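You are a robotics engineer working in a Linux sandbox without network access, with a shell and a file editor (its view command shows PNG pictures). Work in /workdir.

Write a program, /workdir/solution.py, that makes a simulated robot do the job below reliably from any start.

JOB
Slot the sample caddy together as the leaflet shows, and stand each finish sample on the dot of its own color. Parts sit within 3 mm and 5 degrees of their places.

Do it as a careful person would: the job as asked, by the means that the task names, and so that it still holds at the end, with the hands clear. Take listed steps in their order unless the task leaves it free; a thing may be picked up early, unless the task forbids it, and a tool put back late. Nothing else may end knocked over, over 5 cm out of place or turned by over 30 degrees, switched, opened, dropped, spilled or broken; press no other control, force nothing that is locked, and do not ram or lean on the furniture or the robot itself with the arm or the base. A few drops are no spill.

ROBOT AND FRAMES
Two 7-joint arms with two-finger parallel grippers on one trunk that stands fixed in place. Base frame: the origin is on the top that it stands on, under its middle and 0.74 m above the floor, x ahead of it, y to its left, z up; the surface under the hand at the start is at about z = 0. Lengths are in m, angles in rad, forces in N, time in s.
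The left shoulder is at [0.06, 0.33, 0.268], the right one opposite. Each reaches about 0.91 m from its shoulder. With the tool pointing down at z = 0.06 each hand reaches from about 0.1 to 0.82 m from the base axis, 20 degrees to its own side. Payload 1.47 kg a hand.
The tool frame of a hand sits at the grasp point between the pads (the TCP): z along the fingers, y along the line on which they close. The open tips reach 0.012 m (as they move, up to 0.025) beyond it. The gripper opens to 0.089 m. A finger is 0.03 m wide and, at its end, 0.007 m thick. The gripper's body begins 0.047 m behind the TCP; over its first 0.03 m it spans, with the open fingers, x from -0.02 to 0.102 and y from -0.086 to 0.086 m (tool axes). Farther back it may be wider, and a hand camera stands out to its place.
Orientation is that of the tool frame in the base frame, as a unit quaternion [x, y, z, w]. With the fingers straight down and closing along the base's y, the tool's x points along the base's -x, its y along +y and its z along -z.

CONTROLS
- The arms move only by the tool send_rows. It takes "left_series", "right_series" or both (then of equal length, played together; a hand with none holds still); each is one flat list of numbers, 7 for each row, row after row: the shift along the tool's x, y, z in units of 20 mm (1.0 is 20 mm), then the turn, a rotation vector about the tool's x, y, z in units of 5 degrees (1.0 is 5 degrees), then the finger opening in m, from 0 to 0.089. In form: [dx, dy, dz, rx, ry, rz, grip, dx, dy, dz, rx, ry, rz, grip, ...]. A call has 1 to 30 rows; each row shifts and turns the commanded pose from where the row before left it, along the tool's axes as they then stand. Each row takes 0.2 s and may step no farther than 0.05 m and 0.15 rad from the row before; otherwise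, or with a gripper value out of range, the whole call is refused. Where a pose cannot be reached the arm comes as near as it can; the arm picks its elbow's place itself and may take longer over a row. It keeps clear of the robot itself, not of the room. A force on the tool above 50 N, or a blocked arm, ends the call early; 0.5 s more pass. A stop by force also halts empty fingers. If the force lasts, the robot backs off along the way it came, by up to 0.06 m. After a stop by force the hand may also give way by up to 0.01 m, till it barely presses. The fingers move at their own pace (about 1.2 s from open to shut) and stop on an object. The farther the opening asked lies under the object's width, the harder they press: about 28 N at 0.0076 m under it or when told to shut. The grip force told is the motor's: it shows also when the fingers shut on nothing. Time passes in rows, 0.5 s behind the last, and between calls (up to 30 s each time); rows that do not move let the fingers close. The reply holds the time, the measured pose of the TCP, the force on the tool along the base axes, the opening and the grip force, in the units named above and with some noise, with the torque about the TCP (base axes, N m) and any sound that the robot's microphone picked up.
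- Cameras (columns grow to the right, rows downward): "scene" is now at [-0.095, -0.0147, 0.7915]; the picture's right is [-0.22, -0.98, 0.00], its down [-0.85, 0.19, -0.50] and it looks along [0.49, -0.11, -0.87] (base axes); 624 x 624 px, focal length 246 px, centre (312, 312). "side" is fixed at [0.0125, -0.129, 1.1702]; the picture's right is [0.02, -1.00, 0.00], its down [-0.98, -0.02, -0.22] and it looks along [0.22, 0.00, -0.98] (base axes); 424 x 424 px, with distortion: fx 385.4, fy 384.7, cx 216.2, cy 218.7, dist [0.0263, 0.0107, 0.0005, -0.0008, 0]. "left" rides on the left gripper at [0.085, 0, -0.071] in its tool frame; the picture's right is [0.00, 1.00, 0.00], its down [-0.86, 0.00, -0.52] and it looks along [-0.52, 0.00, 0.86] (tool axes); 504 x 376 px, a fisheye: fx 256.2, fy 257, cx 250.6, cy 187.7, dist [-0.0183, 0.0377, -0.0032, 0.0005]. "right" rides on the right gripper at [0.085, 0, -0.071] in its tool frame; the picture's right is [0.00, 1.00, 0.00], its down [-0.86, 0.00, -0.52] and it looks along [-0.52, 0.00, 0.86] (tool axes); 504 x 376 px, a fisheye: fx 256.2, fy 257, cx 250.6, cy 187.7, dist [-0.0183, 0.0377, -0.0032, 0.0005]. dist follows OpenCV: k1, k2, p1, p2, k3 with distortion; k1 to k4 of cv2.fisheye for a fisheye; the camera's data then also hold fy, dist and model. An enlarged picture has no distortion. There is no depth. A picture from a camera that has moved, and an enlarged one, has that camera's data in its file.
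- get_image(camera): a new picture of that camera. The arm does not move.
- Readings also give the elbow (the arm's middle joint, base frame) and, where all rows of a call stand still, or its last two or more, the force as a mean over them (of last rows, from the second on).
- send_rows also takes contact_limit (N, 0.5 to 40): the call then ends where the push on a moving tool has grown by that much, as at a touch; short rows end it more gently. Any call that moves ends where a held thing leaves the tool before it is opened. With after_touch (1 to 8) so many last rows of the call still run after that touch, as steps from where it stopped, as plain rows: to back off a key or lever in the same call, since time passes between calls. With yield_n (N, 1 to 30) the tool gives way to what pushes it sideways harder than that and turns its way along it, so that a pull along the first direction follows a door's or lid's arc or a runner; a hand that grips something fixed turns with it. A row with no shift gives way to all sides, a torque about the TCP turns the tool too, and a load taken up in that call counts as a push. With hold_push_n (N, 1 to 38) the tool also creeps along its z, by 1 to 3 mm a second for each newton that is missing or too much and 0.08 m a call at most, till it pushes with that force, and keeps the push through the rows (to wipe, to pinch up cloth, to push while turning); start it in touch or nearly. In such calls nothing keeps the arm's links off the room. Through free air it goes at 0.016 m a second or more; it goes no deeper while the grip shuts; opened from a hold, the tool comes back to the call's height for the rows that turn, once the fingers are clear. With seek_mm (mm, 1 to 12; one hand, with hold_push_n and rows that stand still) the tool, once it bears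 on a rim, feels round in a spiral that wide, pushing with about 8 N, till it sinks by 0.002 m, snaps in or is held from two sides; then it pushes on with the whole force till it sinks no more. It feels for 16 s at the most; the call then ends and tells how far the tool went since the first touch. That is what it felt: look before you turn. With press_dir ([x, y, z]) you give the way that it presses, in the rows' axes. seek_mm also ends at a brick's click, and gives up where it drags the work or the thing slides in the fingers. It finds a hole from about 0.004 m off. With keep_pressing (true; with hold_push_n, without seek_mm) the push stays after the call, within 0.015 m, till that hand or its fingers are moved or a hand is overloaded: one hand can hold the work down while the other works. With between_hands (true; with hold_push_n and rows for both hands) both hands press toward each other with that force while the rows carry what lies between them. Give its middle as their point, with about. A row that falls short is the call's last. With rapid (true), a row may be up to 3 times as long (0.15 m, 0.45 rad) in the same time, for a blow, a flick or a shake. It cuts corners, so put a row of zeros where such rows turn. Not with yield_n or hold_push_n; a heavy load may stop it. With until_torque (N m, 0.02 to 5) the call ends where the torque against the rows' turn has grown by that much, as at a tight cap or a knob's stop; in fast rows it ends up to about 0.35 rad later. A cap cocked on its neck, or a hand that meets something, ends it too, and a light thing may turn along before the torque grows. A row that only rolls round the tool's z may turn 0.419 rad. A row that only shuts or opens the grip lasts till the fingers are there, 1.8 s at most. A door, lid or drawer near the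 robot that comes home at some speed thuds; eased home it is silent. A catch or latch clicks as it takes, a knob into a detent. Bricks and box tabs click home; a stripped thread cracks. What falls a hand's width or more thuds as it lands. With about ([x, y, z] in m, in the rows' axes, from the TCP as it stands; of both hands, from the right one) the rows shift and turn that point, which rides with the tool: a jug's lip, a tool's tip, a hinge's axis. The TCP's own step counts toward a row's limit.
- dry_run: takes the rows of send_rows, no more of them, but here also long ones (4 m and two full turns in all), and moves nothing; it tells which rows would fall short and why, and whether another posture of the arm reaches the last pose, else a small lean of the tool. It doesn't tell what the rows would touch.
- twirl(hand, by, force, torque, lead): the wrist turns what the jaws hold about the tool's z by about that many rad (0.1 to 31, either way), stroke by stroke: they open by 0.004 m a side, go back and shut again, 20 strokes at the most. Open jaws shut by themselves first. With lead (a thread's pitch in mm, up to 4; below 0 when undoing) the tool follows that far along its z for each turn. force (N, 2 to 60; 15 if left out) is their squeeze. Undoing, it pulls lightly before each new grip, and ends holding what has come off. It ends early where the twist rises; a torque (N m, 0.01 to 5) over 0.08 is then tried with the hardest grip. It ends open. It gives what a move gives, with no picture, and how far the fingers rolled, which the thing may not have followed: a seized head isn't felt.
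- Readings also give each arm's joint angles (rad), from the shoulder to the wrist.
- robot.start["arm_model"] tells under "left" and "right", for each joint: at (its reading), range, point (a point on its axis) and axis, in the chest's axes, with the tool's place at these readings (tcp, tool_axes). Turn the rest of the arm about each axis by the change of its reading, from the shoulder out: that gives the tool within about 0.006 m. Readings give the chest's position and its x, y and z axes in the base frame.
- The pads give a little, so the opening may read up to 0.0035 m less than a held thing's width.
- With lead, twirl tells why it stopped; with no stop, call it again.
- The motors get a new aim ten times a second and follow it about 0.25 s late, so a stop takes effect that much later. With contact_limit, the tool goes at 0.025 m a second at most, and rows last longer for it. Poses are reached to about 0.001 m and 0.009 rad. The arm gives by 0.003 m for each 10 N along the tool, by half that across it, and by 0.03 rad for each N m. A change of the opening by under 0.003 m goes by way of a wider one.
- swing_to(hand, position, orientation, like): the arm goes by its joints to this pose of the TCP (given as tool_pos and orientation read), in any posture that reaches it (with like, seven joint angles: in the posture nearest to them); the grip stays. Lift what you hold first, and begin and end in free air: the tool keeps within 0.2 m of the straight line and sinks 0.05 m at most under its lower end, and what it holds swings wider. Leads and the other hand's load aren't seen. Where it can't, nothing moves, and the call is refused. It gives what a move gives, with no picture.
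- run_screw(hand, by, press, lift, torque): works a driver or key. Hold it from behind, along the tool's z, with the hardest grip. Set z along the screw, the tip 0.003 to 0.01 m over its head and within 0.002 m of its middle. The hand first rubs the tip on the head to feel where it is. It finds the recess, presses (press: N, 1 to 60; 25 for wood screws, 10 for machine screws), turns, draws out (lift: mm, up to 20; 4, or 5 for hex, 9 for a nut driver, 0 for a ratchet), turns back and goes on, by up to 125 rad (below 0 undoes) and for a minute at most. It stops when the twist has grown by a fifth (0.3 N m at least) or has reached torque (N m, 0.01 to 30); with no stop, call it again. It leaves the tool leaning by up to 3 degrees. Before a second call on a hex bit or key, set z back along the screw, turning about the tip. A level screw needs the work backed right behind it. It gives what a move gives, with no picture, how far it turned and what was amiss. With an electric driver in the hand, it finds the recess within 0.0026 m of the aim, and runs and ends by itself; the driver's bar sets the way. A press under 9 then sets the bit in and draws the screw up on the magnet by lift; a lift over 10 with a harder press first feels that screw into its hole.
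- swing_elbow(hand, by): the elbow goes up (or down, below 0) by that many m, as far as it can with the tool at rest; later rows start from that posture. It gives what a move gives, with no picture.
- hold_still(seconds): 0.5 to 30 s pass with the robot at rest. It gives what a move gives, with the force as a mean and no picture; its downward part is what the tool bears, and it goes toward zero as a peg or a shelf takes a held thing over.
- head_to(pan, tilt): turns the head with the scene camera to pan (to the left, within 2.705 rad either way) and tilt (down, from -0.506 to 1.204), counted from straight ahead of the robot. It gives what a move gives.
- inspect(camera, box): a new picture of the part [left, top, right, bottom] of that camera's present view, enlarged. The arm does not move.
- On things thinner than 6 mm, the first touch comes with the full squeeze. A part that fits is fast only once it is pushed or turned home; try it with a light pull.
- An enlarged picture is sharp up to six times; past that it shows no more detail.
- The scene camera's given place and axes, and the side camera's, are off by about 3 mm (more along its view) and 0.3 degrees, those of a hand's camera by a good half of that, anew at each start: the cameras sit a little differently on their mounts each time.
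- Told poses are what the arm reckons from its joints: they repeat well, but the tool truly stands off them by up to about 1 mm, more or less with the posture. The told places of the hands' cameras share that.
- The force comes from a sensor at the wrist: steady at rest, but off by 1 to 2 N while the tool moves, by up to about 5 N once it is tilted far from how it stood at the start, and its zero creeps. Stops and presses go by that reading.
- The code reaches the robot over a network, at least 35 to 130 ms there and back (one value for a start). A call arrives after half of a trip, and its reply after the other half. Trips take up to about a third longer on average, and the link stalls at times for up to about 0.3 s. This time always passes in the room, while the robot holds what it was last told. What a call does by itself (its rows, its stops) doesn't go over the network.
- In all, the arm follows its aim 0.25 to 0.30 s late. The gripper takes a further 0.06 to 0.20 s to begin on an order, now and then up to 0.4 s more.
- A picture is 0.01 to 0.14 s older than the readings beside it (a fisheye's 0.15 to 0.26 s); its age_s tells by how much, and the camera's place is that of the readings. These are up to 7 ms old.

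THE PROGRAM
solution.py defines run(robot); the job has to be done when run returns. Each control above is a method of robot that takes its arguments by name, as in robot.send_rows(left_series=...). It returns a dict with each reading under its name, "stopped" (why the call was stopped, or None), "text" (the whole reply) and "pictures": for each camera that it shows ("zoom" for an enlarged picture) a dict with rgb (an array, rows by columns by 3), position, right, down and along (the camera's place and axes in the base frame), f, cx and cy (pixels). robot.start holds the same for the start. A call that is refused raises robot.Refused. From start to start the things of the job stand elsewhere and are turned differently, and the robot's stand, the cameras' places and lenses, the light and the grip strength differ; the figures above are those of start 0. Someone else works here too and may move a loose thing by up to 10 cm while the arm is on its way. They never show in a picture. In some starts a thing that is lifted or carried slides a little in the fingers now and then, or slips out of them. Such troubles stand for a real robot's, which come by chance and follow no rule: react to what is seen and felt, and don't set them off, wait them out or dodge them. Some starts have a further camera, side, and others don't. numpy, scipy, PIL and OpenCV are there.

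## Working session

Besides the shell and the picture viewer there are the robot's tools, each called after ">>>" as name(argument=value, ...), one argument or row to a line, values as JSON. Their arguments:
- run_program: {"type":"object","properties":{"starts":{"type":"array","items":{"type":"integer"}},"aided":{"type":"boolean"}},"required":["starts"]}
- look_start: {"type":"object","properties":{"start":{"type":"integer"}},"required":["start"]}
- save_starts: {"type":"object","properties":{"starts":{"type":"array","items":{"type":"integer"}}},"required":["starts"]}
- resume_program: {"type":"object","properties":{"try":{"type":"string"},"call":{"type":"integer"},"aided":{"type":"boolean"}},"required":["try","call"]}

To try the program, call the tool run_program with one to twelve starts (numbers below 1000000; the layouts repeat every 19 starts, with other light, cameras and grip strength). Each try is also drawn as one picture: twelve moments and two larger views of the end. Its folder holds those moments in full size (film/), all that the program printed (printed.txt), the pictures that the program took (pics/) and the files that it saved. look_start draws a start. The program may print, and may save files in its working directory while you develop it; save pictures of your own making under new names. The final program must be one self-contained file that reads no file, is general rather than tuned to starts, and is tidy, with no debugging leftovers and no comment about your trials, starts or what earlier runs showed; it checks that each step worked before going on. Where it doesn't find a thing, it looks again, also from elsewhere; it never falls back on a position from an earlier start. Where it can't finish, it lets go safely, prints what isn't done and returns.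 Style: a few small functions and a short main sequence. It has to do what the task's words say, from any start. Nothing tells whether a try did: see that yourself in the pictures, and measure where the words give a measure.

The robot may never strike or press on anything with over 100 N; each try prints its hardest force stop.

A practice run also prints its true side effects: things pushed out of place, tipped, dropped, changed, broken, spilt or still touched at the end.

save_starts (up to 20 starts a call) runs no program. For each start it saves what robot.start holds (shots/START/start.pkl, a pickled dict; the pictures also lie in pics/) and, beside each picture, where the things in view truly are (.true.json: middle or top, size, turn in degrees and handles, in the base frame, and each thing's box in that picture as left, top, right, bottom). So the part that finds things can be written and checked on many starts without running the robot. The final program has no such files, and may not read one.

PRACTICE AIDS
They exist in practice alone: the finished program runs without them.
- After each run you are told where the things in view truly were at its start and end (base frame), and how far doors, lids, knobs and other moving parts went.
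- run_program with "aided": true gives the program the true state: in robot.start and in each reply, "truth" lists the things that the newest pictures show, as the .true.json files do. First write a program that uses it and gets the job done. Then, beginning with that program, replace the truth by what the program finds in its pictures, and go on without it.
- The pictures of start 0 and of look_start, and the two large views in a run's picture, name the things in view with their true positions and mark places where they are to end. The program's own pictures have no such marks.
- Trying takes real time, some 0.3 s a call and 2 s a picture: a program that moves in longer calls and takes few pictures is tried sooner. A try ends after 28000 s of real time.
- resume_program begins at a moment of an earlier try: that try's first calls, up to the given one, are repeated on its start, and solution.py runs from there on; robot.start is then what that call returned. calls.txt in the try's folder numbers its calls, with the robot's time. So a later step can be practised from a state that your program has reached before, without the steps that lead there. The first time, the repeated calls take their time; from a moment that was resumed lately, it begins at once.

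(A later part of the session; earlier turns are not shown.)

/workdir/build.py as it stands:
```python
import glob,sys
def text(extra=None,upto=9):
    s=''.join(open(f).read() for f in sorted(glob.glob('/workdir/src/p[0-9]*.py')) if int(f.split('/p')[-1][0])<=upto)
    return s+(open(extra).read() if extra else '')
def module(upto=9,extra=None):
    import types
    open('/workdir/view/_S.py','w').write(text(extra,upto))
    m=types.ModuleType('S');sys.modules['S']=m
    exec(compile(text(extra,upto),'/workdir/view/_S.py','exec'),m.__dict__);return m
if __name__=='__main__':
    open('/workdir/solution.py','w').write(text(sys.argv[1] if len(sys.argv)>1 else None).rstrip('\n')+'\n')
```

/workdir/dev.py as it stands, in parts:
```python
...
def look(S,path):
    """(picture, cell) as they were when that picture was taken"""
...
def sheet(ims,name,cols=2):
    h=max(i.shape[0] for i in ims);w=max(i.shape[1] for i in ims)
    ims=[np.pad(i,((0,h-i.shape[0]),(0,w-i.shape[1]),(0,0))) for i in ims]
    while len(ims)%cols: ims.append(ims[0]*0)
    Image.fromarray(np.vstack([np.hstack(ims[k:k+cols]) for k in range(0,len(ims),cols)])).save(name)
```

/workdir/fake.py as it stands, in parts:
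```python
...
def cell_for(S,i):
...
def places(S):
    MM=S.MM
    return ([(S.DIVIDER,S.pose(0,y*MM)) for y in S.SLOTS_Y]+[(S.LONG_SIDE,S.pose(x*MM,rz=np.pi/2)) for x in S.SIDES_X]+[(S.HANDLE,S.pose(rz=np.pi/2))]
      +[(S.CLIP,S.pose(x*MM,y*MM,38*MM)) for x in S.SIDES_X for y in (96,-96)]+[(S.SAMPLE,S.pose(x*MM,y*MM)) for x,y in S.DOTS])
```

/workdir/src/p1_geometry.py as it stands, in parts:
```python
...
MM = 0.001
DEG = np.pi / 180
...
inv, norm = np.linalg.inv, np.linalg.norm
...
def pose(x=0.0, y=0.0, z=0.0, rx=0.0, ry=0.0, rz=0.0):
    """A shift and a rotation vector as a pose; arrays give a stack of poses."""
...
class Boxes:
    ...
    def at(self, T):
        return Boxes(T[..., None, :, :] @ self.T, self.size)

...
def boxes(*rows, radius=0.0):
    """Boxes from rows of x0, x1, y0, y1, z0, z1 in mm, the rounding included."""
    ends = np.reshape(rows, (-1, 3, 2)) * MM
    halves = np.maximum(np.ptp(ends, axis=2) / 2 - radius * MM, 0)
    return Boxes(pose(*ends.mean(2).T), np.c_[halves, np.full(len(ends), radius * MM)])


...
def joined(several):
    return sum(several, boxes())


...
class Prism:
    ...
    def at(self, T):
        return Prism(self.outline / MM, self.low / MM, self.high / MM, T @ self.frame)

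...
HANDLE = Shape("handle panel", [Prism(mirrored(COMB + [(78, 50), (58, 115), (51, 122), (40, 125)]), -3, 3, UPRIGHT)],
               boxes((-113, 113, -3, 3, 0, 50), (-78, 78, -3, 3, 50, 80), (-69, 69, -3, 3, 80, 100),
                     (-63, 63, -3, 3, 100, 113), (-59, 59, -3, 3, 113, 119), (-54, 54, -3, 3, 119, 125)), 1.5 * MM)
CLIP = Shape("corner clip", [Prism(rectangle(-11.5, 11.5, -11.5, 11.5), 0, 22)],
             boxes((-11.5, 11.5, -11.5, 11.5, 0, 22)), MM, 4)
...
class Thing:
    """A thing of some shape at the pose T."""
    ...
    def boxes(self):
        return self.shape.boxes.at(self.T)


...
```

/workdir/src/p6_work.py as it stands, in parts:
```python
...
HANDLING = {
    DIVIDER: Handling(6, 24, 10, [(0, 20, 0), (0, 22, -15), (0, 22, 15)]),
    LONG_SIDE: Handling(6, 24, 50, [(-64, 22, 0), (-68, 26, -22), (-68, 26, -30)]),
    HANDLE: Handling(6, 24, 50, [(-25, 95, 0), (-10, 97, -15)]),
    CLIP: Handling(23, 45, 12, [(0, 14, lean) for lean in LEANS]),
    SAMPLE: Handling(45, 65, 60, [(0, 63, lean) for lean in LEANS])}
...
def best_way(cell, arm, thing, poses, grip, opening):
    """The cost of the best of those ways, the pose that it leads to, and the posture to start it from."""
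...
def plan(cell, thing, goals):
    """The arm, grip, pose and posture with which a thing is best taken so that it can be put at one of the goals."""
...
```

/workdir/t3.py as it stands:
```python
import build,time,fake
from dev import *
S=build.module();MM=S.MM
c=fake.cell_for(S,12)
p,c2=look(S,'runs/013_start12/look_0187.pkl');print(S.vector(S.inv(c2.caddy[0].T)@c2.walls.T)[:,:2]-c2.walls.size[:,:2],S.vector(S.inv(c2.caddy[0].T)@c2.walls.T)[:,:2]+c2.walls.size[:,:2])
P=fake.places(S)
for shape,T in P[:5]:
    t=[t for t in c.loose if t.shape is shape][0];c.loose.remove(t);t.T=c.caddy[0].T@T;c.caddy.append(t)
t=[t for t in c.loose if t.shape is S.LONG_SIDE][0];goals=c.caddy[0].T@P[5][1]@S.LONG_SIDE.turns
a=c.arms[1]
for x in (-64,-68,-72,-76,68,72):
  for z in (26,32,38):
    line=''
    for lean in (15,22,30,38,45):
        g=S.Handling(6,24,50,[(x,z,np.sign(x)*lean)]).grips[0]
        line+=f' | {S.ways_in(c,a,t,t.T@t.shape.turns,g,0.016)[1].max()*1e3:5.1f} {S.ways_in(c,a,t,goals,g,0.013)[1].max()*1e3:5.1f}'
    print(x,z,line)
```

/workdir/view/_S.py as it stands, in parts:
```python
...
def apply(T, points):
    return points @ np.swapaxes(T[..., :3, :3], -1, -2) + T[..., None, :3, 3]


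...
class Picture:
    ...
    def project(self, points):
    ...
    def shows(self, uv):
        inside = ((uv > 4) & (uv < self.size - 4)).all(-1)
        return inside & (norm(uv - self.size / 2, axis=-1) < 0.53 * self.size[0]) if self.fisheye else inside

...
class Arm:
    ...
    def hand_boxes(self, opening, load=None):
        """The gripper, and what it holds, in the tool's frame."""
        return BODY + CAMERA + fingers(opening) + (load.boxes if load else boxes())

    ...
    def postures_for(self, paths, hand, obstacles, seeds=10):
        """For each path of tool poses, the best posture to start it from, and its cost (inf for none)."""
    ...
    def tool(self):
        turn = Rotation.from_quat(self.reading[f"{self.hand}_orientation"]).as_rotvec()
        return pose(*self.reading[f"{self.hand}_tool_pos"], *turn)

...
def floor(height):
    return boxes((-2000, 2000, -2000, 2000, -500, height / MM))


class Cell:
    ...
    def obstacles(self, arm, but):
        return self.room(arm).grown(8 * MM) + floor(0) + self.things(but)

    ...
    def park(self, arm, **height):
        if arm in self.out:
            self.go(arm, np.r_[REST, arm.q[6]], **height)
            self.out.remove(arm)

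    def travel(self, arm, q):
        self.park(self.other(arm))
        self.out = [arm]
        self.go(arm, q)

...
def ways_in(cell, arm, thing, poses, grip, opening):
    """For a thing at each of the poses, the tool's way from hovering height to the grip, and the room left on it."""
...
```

```bash
cd /workdir && python3 - <<'E'
p='/workdir/src/p1_geometry.py';s=open(p).read()
old=s[s.index("               boxes((-113, 113, -3, 3, 0, 50), (-78"):s.index("CLIP = Shape")]
s=s.replace(old,'''               boxes((-113, 113, -3, 3, 0, 50), (-53, 53, -3, 3, 50, 125))
               + joined(boxes((-25, 0, -3, 3, 0, 72)).at(pose(rz=turn) @ pose(0.078, 0, 0.05, ry=-17 * DEG)) for turn in (0, np.pi)),
               1.5 * MM)
''')
open(p,'w').write(s)
p='/workdir/src/p6_work.py';s=open(p).read()
s=s.replace("[(-64, 22, 0), (-68, 26, -22), (-68, 26, -30)]","[(-64, 22, 0), (-64, 33, -25)]")
open(p,'w').write(s)
E
sed -i 's/for x in (-64,-68,-72,-76,68,72)/for x in (-60,-64,-66)/; s/for z in (26,32,38)/for z in (26,30,33,36)/; s/for lean in (15,22,30,38,45)/for lean in (18,22,25,28,32)/; s/,0.016)/,0.024)/' t3.py; python3 t3.py | tail -12
cat > t_plan.py <<'E'
import build,time,fake,sys
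from dev import *
S=build.module();MM=S.MM
for i in map(int,sys.argv[1:]):
    c=fake.cell_for(S,i);t0=time.time();line=f'{i}: '
    w=c.walls;c.walls=c.start_walls
    try:
        for a in c.arms: c.park(a,height=min(0.24,a.tool[2,3]-0.04))
    except S.Failed as e: line+=f'PARK {e} '
    c.walls=w
    order=['grey','brown','black','white','yellow','red']
    for k,(shape,T) in enumerate(fake.places(S)):
        ts=[t for t in c.loose if t.shape is shape and (shape is not S.SAMPLE or t.color==order[k-11])]
        goals=c.caddy[0].T@T@shape.turns
        if ts:
            t=ts[0];how=S.HANDLING[shape]
            try:
                arm,grip,t.T,q=S.plan(c,t,goals);g=[n for n,x in enumerate(how.grips) if np.allclose(x,grip)][0]
                c1=S.best_way(c,arm,t,t.T[None],grip,how.opening)[0]
                c.travel(arm,q);arm.load=S.Thing(shape,S.inv(grip))
                c2,goal,q=S.best_way(c,arm,t,goals,grip,how.release);c.travel(arm,q);arm.load=None
                line+=f' {shape.name.split()[-1][0]}{arm.hand[0].upper()}{g}({c1:.0f},{c2:.0f})'
            except S.Failed as e: line+=f' [{shape.name} {t.T[:2,3]} {e}]';c.arms[0].load=c.arms[1].load=None
            c.loose.remove(t)
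        c.caddy.append(S.Thing(shape,goals[0]))
    print(line,f'{time.time()-t0:.0f}s swings',sum(getattr(a,'swings',0) for a in c.arms),flush=True)
E
export OMP_NUM_THREADS=1; (python3 t_plan.py 0 1 2 3 4 5 6 7 8 9 > view/p0.txt 2>&1 &  python3 t_plan.py 10 11 12 13 14 15 16 17 18 > view/p1.txt 2>&1; wait); cat view/p0.txt view/p1.txt
```

```text
-60 26  |  -4.5   8.5 |  -2.3   6.1 |  -0.1   4.3 |   0.7   2.4 |  -0.2  -0.2
-60 30  |  -4.0   9.7 |  -1.1   7.6 |   1.0   6.0 |   3.1   4.2 |   3.8   1.9
-60 33  |  -3.2  10.3 |  -0.2   8.7 |   1.9   7.2 |   4.0   5.7 |   6.6   3.5
-60 36  |  -2.3  10.3 |   0.6   9.9 |   2.8   8.5 |   4.9   7.1 |   7.5   5.1
-64 26  |  -1.4   4.7 |   1.5   2.4 |   1.4   0.6 |   0.7  -1.2 |  -0.2  -3.6
-64 30  |  -0.2   5.9 |   2.7   3.9 |   4.9   2.3 |   4.7   0.7 |   3.8  -1.5
-64 33  |   0.7   6.8 |   3.6   5.0 |   5.7   3.6 |   7.7   2.1 |   6.8   0.1
-64 36  |   1.5   7.8 |   4.5   6.1 |   6.6   4.9 |   8.7   3.5 |   9.8   1.7
-66 26  |   0.5   2.8 |   2.2   0.5 |   1.4  -1.2 |   0.7  -2.9 |  -0.2  -5.3
-66 30  |   1.7   4.0 |   4.6   2.0 |   5.4   0.5 |   4.7  -1.0 |   3.8  -3.2
-66 33  |   2.6   4.9 |   5.5   3.2 |   7.6   1.8 |   7.7   0.4 |   6.8  -1.6
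-66 36  |   3.4   5.9 |   6.4   4.3 |   8.5   3.1 |   9.7   1.8 |   9.8  -0.0
0:  dL0(3,3) dL0(3,3) dL0(3,3) dL0(3,3) sL0(5,3) [long side [ 0.33 -0.37] no grip serves for the long side] pR0(3,2) cR0(4,6) cR0(3,6) cL0(3,6) cR0(4,7) sL0(3,4) sL2(3,5) sR0(2,5) sR0(2,5) sR1(3,6) 12s swings 52
1:  dL0(3,3) dL0(3,3) dL0(4,3) dL0(4,3) sR0(5,3) [long side [ 0.33 -0.42] no grip serves for the long side] pR0(2,2) cL1(3,9) cR1(4,9) cL2(4,9) cR2(5,9) sR0(2,4) sR0(6,5) sR0(2,5) sR0(3,5) sL2(3,6) 14s swings 51
2:  dL0(3,3) dL0(3,3) dL0(3,3) dL0(3,3) sL0(5,3) sL1(4,5) pL0(2,2) cL0(4,6) cL0(3,6) cL3(4,22) cL0(3,6) sL0(2,4) sL0(2,5) sR0(2,5) sL0(2,5) sL2(3,6) 10s swings 50
3:  dL0(3,3) dL0(3,3) dL0(3,3) dL0(3,3) sL0(5,3) sL1(4,5) pL0(2,2) cL0(3,6) cL0(3,6) cL0(3,7) cL1(4,9) sL0(3,4) sL2(3,5) sL0(2,5) sL0(2,5) sR0(3,5) 10s swings 43
4:  dL0(3,3) dL0(3,3) dL0(3,3) dL0(3,3) sL0(5,3) sL1(4,5) pL0(2,2) cL2(3,9) cL0(10,6) cL1(3,9) cL0(4,6) sL0(2,4) sL1(5,5) sL0(3,5) sL0(3,5) sL2(3,5) 8s swings 44
5:  dR0(3,3) dR0(3,3) dR0(3,3) dL0(3,3) sL0(5,3) sL1(7,5) pL0(2,2) cL1(3,9) cL1(4,9) cR1(4,9) cL1(3,9) sL0(3,4) sL0(6,4) sR0(3,5) sR0(4,5) sR2(3,5) 13s swings 57
6:  dL0(3,3) dL0(3,3) dL0(3,3) dL0(3,3) sL0(5,3) sL1(4,5) pL0(2,2) cL0(3,6) cL0(4,6) cL0(3,6) cL2(3,9) sL0(3,4) sL2(3,5) sL0(2,5) sL0(2,5) sL2(4,5) 11s swings 40
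7:  dL0(3,3) dL0(3,3) dL0(3,3) dL0(3,3) sL0(5,3) sL1(4,5) pL0(2,2) cL0(6,6) cL0(3,7) cL0(3,7) [corner clip [0.06 0.07] no grip serves for the corner clip] sR1(3,4) [finish sample [0.55 0.29] no grip serves for the finish sample] sR0(3,5) sL0(2,5) sR0(2,5) 9s swings 42
8:  dL0(3,3) dL0(3,3) dL0(3,3) dL0(3,3) sL0(5,3) sL1(4,5) pL0(2,2) cL0(3,6) cL0(3,6) cL0(3,7) cL3(4,22) sL1(5,4) sL2(3,5) sL0(3,5) sL0(3,5) sL4(3,4) 11s swings 43
9:  dL0(3,3) dL0(3,3) dL0(3,3) dL0(3,3) sL0(5,3) sL1(4,5) pL0(2,2) cL0(3,6) cL1(3,9) cL0(3,6) cL0(3,6) sL0(2,4) sL0(4,5) sL0(7,5) sL0(3,5) sL2(3,5) 11s swings 44
10:  dR0(3,3) dR0(3,3) dR0(3,3) dL0(3,3) sL0(5,3) sL1(7,5) pL0(2,2) cL0(4,6) cR1(5,9) cL0(3,7) cL1(3,9) sL0(2,4) sL0(8,5) sR0(2,5) sR0(2,5) sR2(3,5) 14s swings 50
11:  dL0(3,3) dL0(3,3) dL0(3,3) dL0(3,3) sL0(5,3) sL1(4,5) pL0(2,2) cL0(3,6) cL0(3,6) cL0(5,7) cL2(3,9) sL0(2,4) sL2(4,5) sL0(2,5) sL0(5,5) sL0(4,5) 11s swings 43
12:  dR0(3,3) dR0(3,3) dR0(3,3) dL0(3,3) sL0(5,3) sL1(7,5) pL0(2,2) cL2(3,9) cR0(5,6) cR0(3,6) cL0(4,6) sR1(6,4) sL0(8,5) sR0(3,5) sL0(2,5) sL2(3,5) 11s swings 55
13:  dL0(3,3) dL0(3,3) dL0(3,3) dL0(3,3) sL0(5,3) [long side [ 0.33 -0.32] no grip serves for the long side] pR0(3,2) cL1(3,9) cL0(3,6) cL1(3,9) sR0(4,4) sR0(2,5) sL0(2,5) sR0(2,5) sR0(3,5) sR0(3,5) 12s swings 50
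14:  dL0(3,3) dL0(3,3) dL0(3,3) dL0(3,3) sR0(5,3) [long side [ 0.28 -0.37] no grip serves for the long side] pR0(3,2) cR0(4,6) cL0(3,6) cR1(5,9) sR0(2,4) sR2(3,5) sL0(3,5) sR0(3,5) sR0(3,5) sL0(2,5) 13s swings 56
15:  dR0(3,3) dR0(3,3) dR0(3,3) dL0(3,3) sL0(5,3) sL1(7,5) pL0(2,2) cL0(3,6) cL0(3,6) cL1(3,9) cR1(6,9) sR1(2,4) sL0(2,5) sR0(3,5) sL0(3,5) sR0(2,5) 14s swings 57
16:  dL0(3,3) dL0(3,3) dL0(3,3) dL0(3,3) sL0(5,3) sL1(4,5) pL0(2,2) cL0(3,6) cL0(3,6) cL0(3,6) cL0(3,7) sL0(2,4) sL0(3,4) sL0(2,5) sL0(2,5) sL0(3,5) 11s swings 44
17:  dR0(3,3) dL0(3,3) dL0(3,3) dL0(3,3) sL0(5,3) sL1(4,5) pL0(2,2) cL0(3,6) cL0(3,6) cL0(4,7) cL1(3,9) sL0(4,4) sL2(4,5) sR0(3,5) sL0(4,5) sR0(2,5) 13s swings 49
18:  dL0(3,3) dL0(3,3) dL0(3,3) dL0(3,3) sL0(5,3) sL1(4,5) pL0(2,2) cL0(3,6) cL1(3,9) cL0(12,7) cL0(3,6) sL0(4,4) sL0(4,5) sL0(2,5) sL0(2,5) sL0(2,5) 12s swings 44
```

```bash
cd /workdir && cat > t3.py <<'E'
import build,time,fake
from dev import *
S=build.module();MM=S.MM
def why(c,a,t,poses,g,op):
    paths,gaps=S.ways_in(c,a,t,poses,g,op);hand=a.hand_boxes(op)
    q,cost=a.postures_for(paths,hand,c.obstacles(a,t));q2,cost2=a.postures_for(paths,hand,c.obstacles(a,t),60);q3,cost3=a.postures_for(paths,hand,S.floor(0),60)
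    return f'gaps {gaps*1e3} cost {cost} 60 seeds {cost2} no room {cost3}'
def setup(i,n):
    c=fake.cell_for(S,i);P=fake.places(S)
    for a in c.arms:c.park(a)
    for shape,T in P[:n]:
        ts=[t for t in c.loose if t.shape is shape]
        if shape is not S.SAMPLE and ts: c.loose.remove(ts[0])
        c.caddy.append(S.Thing(shape,c.caddy[0].T@T))
    t=[t for t in c.loose if t.shape is P[n][0]][0]
    return c,t,c.caddy[0].T@P[n][1]@t.shape.turns
for i,n,gs in ((0,5,[1]),(13,5,[1]),(1,7,[0,1]),(5,7,[0]),(3,12,[0])):
    c,t,goals=setup(i,n);how=S.HANDLING[t.shape];print(i,t.shape.name,t.T[:2,3])
    for g in gs:
        for a in c.arms:
            print(' ',g,a.hand,'pick',why(c,a,t,t.T@t.shape.turns,how.grips[g],how.opening));print('     place',why(c,a,t,goals,how.grips[g],how.release))
E
python3 t3.py
```

```text
0 long side [ 0.33 -0.37]
  1 left pick gaps [-14.42  -5.23] cost [inf inf] 60 seeds [inf inf] no room [2.17  inf]
     place gaps [3.6 3.6] cost [2.25 2.68] 60 seeds [2.25 2.61] no room [2.25 2.61]
  1 right pick gaps [ 5.73 -5.23] cost [inf inf] 60 seeds [inf inf] no room [ inf 2.28]
     place gaps [3.6 3.6] cost [3.9  2.32] 60 seeds [3.9  2.25] no room [3.86 2.24]
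13 long side [ 0.33 -0.32]
  1 left pick gaps [-13.45   5.73] cost [inf inf] 60 seeds [inf inf] no room [2.17  inf]
     place gaps [3.6 3.6] cost [2.23 2.66] 60 seeds [2.21 2.65] no room [2.21 2.65]
  1 right pick gaps [5.73 5.73] cost [inf inf] 60 seeds [inf inf] no room [ inf 2.29]
     place gaps [3.6 3.6] cost [4.03 2.21] 60 seeds [3.87 2.21] no room [3.64 2.21]
1 corner clip [ 0.15 -0.2 ]
  0 left pick gaps [15.   13.04 15.   15.  ] cost [7.8  7.05 7.25 7.46] 60 seeds [7.68 7.05 7.23 7.45] no room [2.64 2.09 2.22 2.36]
     place gaps [2.29 2.29 2.29 2.29] cost [2.03 2.18 2.23 2.34] 60 seeds [2.01 2.07 2.23 2.34] no room [2.   2.07 2.2  2.34]
  0 right pick gaps [15. 15. 15. 15.] cost [inf inf inf inf] 60 seeds [inf inf inf inf] no room [inf inf inf inf]
     place gaps [2.29 2.29 2.29 2.29] cost [2.42 2.15 2.19 2.35] 60 seeds [2.42 2.07 2.15 2.27] no room [2.42 2.07 2.16 2.28]
  1 left pick gaps [-13.63  10.95  10.95 -16.57] cost [7.58 2.17 2.29  inf] 60 seeds [7.36 2.17 2.29  inf] no room [2.8  2.17 2.29 2.46]
     place gaps [1.44 1.44 1.44 1.25] cost [3.13 2.17 2.33 2.43] 60 seeds [3.08 2.17 2.3  2.41] no room [2.04 2.14 2.3  2.42]
  1 right pick gaps [10.95 10.95 10.95 10.95] cost [inf 4.9 inf inf] 60 seeds [ inf 4.62 4.24  inf] no room [ inf 4.15 4.51  inf]
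     place gaps [1.44 1.44 1.44 1.25] cost [3.55 2.15 2.23 2.46] 60 seeds [3.51 2.09 2.22 2.39] no room [2.45 2.13 2.22 2.42]
5 corner clip [ 0.06 -0.19]
  0 left pick gaps [  3.22  15.     3.22 -35.25] cost [inf inf inf inf] 60 seeds [inf inf inf inf] no room [2.36 2.62 2.1  2.22]
     place gaps [2.29 2.29 2.29 2.29] cost [2.36 2.12 2.27 2.37] 60 seeds [2.11 2.12 2.22 2.36] no room [2.11 2.11 2.22 2.36]
  0 right pick gaps [15. 15. 15. 15.] cost [inf inf inf inf] 60 seeds [inf inf inf inf] no room [inf inf inf inf]
     place gaps [2.29 2.29 2.29 2.29] cost [2.07 2.46 2.23 2.17] 60 seeds [2.02 2.35 2.22 2.07] no room [2.04 2.35 2.22 2.07]
3 finish sample [ 0.27 -0.27]
  0 left pick gaps [50.   50.   41.18 43.54 50.   50.   50.   50.   50.   50.   50.   50.  ] cost [2.9  2.65 2.43 2.36 2.35 2.23 2.49 2.22 2.36 2.16 2.12 2.47] 60 seeds [2.86 2.43 2.38 2.32 2.29 2.23 2.2  2.15 2.1  2.08 2.07 2.4 ] no room [2.86 2.44 2.38 2.32 2.28 2.23 2.2  2.15 2.11 2.08 2.06 2.34]
     place gaps [  4.   -12.74 -15.73  -4.5  -15.73 -12.74   4.   -12.74 -15.73  -4.5  -15.73 -12.74] cost [2.51 2.47 2.44 2.36 2.3  2.28 2.26 2.21 2.27 2.15 2.17 2.99] 60 seeds [2.49 2.45 2.39 2.35 2.3  2.27 2.22 2.18 2.16 2.14 2.15 2.79] no room [2.48 2.45 2.39 2.35 2.3  2.27 2.22 2.18 2.16 2.14 2.15 2.78]
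  0 right pick gaps [50. 50. 50. 50. 50. 50. 50. 50. 50. 50. 50. 50.] cost [3.85 3.86 3.84 4.53 4.21 4.2  4.03 4.06 4.16 4.22 3.93 3.86] 60 seeds [3.83 3.79 3.79 4.19 4.14 4.1  4.03 4.05 3.98 3.94 3.86 3.82] no room [3.17 3.17 3.16 3.12 3.9  3.43 3.43 3.39 3.3  3.26 3.21 3.19]
     place gaps [  4.   -12.74 -15.73  -4.5  -15.73 -12.74   4.   -12.74 -15.73  -4.5  -15.73 -12.74] cost [2.26 2.09 3.18 2.6  2.43 2.33 2.34 2.25 2.23 2.13 2.11 2.18] 60 seeds [2.07 2.05 2.86 2.44 2.4  2.33 2.27 2.22 2.18 2.13 2.1  2.09] no room [2.07 2.05 2.86 2.42 2.41 2.33 2.27 2.25 2.19 2.13 2.1  2.08]
```

```bash
cd /workdir && cat > t3.py <<'E'
import build,time,fake
from dev import *
S=build.module();MM=S.MM
fs=sorted(glob.glob('runs/013_start12/look_*.pkl'))
base=look(S,fs[-1])[1].caddy[0].T
ims=[]
for f in fs[1:14]:
    p,c=look(S,f)
    pts=S.apply(base,np.array([[0.25,y,z] for y in(-.2,0,.2) for z in (0,0.1,0.2,0.27)]))
    n=p.shows(p.project(pts)).sum()
    if n>=7 and len(ims)<4:
        im=cv2.resize(p.data['rgb'],None,fx=1.5,fy=1.5,interpolation=cv2.INTER_CUBIC);ims.append(im);print(f,n)
sheet(ims,'view/a.png',2)
E
python3 t3.py
```

```text
runs/013_start12/look_0004.pkl 12
runs/013_start12/look_0009.pkl 9
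runs/013_start12/look_0025.pkl 9
runs/013_start12/look_0041.pkl 11
```

View /workdir/view/a.png

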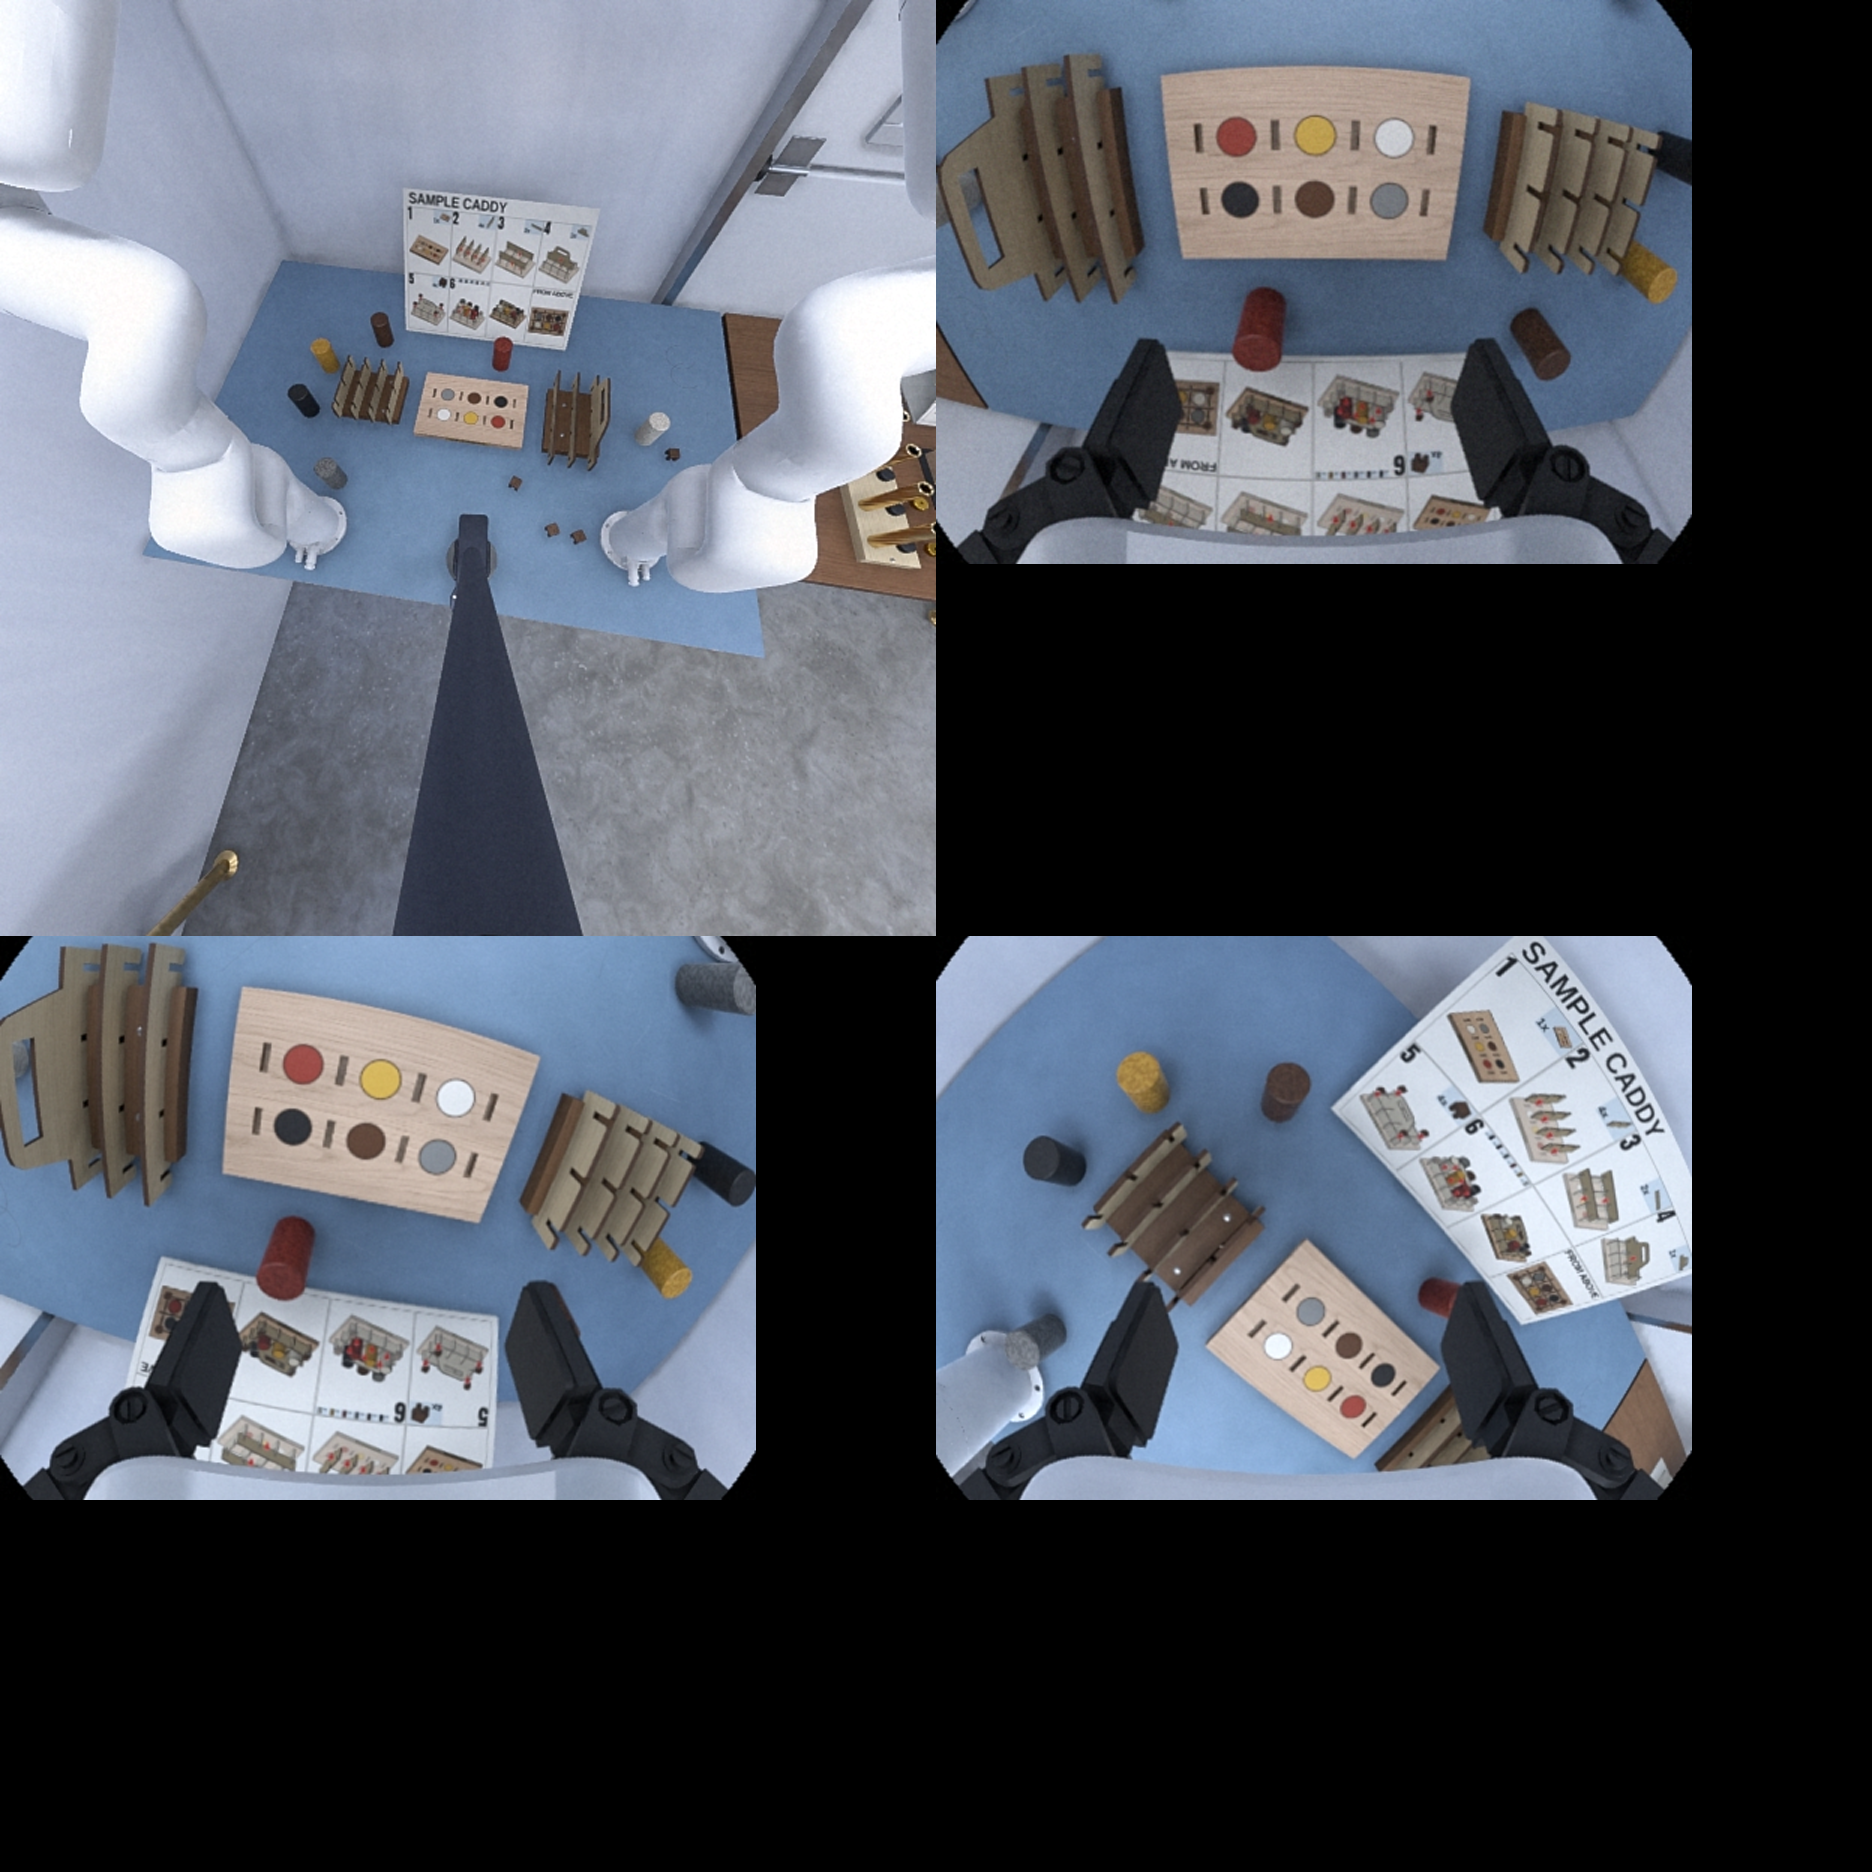

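```bash
cd /workdir && cat > t3.py <<'E'
import build,time,fake
from dev import *
from scipy.optimize import least_squares
S=build.module();MM=S.MM
base=look(S,'runs/013_start12/look_0187.pkl')[1].caddy[0].T
p=look(S,'runs/013_start12/look_0004.pkl')[0];h=look(S,'runs/013_start12/look_0041.pkl')[0]
def res(x):
    x0,z0,y0,w,lean,L=x[:6]
    P=lambda s,t:S.apply(base,np.array([[x0+t*L*np.sin(lean),y0+s*w,z0+t*L*np.cos(lean)]]))[0]
    sh=np.array([x[6],x[7],0])
    r=[p.project(P(s,t)+sh)-np.array(uv)/1.5 for s,t,uv in((1,1,(403,188)),(-1,1,(599,208)),(1,0,(405,330)),(-1,0,(567,351)))]
    r+=[h.project(P(s,t))-np.array(uv)/1.5 for s,t,uv in((1,0,(395,172)),(-1,0,(585,388)),(1,x[8],(581,0)),(-1,x[9],(756,337)))]
    return np.r_[np.ravel(r),x[6:8]*100]
r=least_squares(res,[.22,-.02,0,.2,.4,.3,0,0,.9,.5]);x=r.x
print(x*1e3,np.degrees(x[4]),r.fun,'top',x[0]+x[5]*np.sin(x[4]),x[1]+0.02+x[5]*np.cos(x[4]))
E
python3 t3.py
```

```text
[219.36 -17.4   -2.97 211.64 524.21 304.04   2.13   1.94 937.14 871.63] 30.03477332097316 [-0.59  0.33  0.7  -0.15  0.84  0.65 -0.91 -0.72  0.39  0.43  0.25  0.34 -0.31 -0.36 -0.09 -0.25  0.21  0.19] top 0.37154338202076664 0.26581347575462816
```

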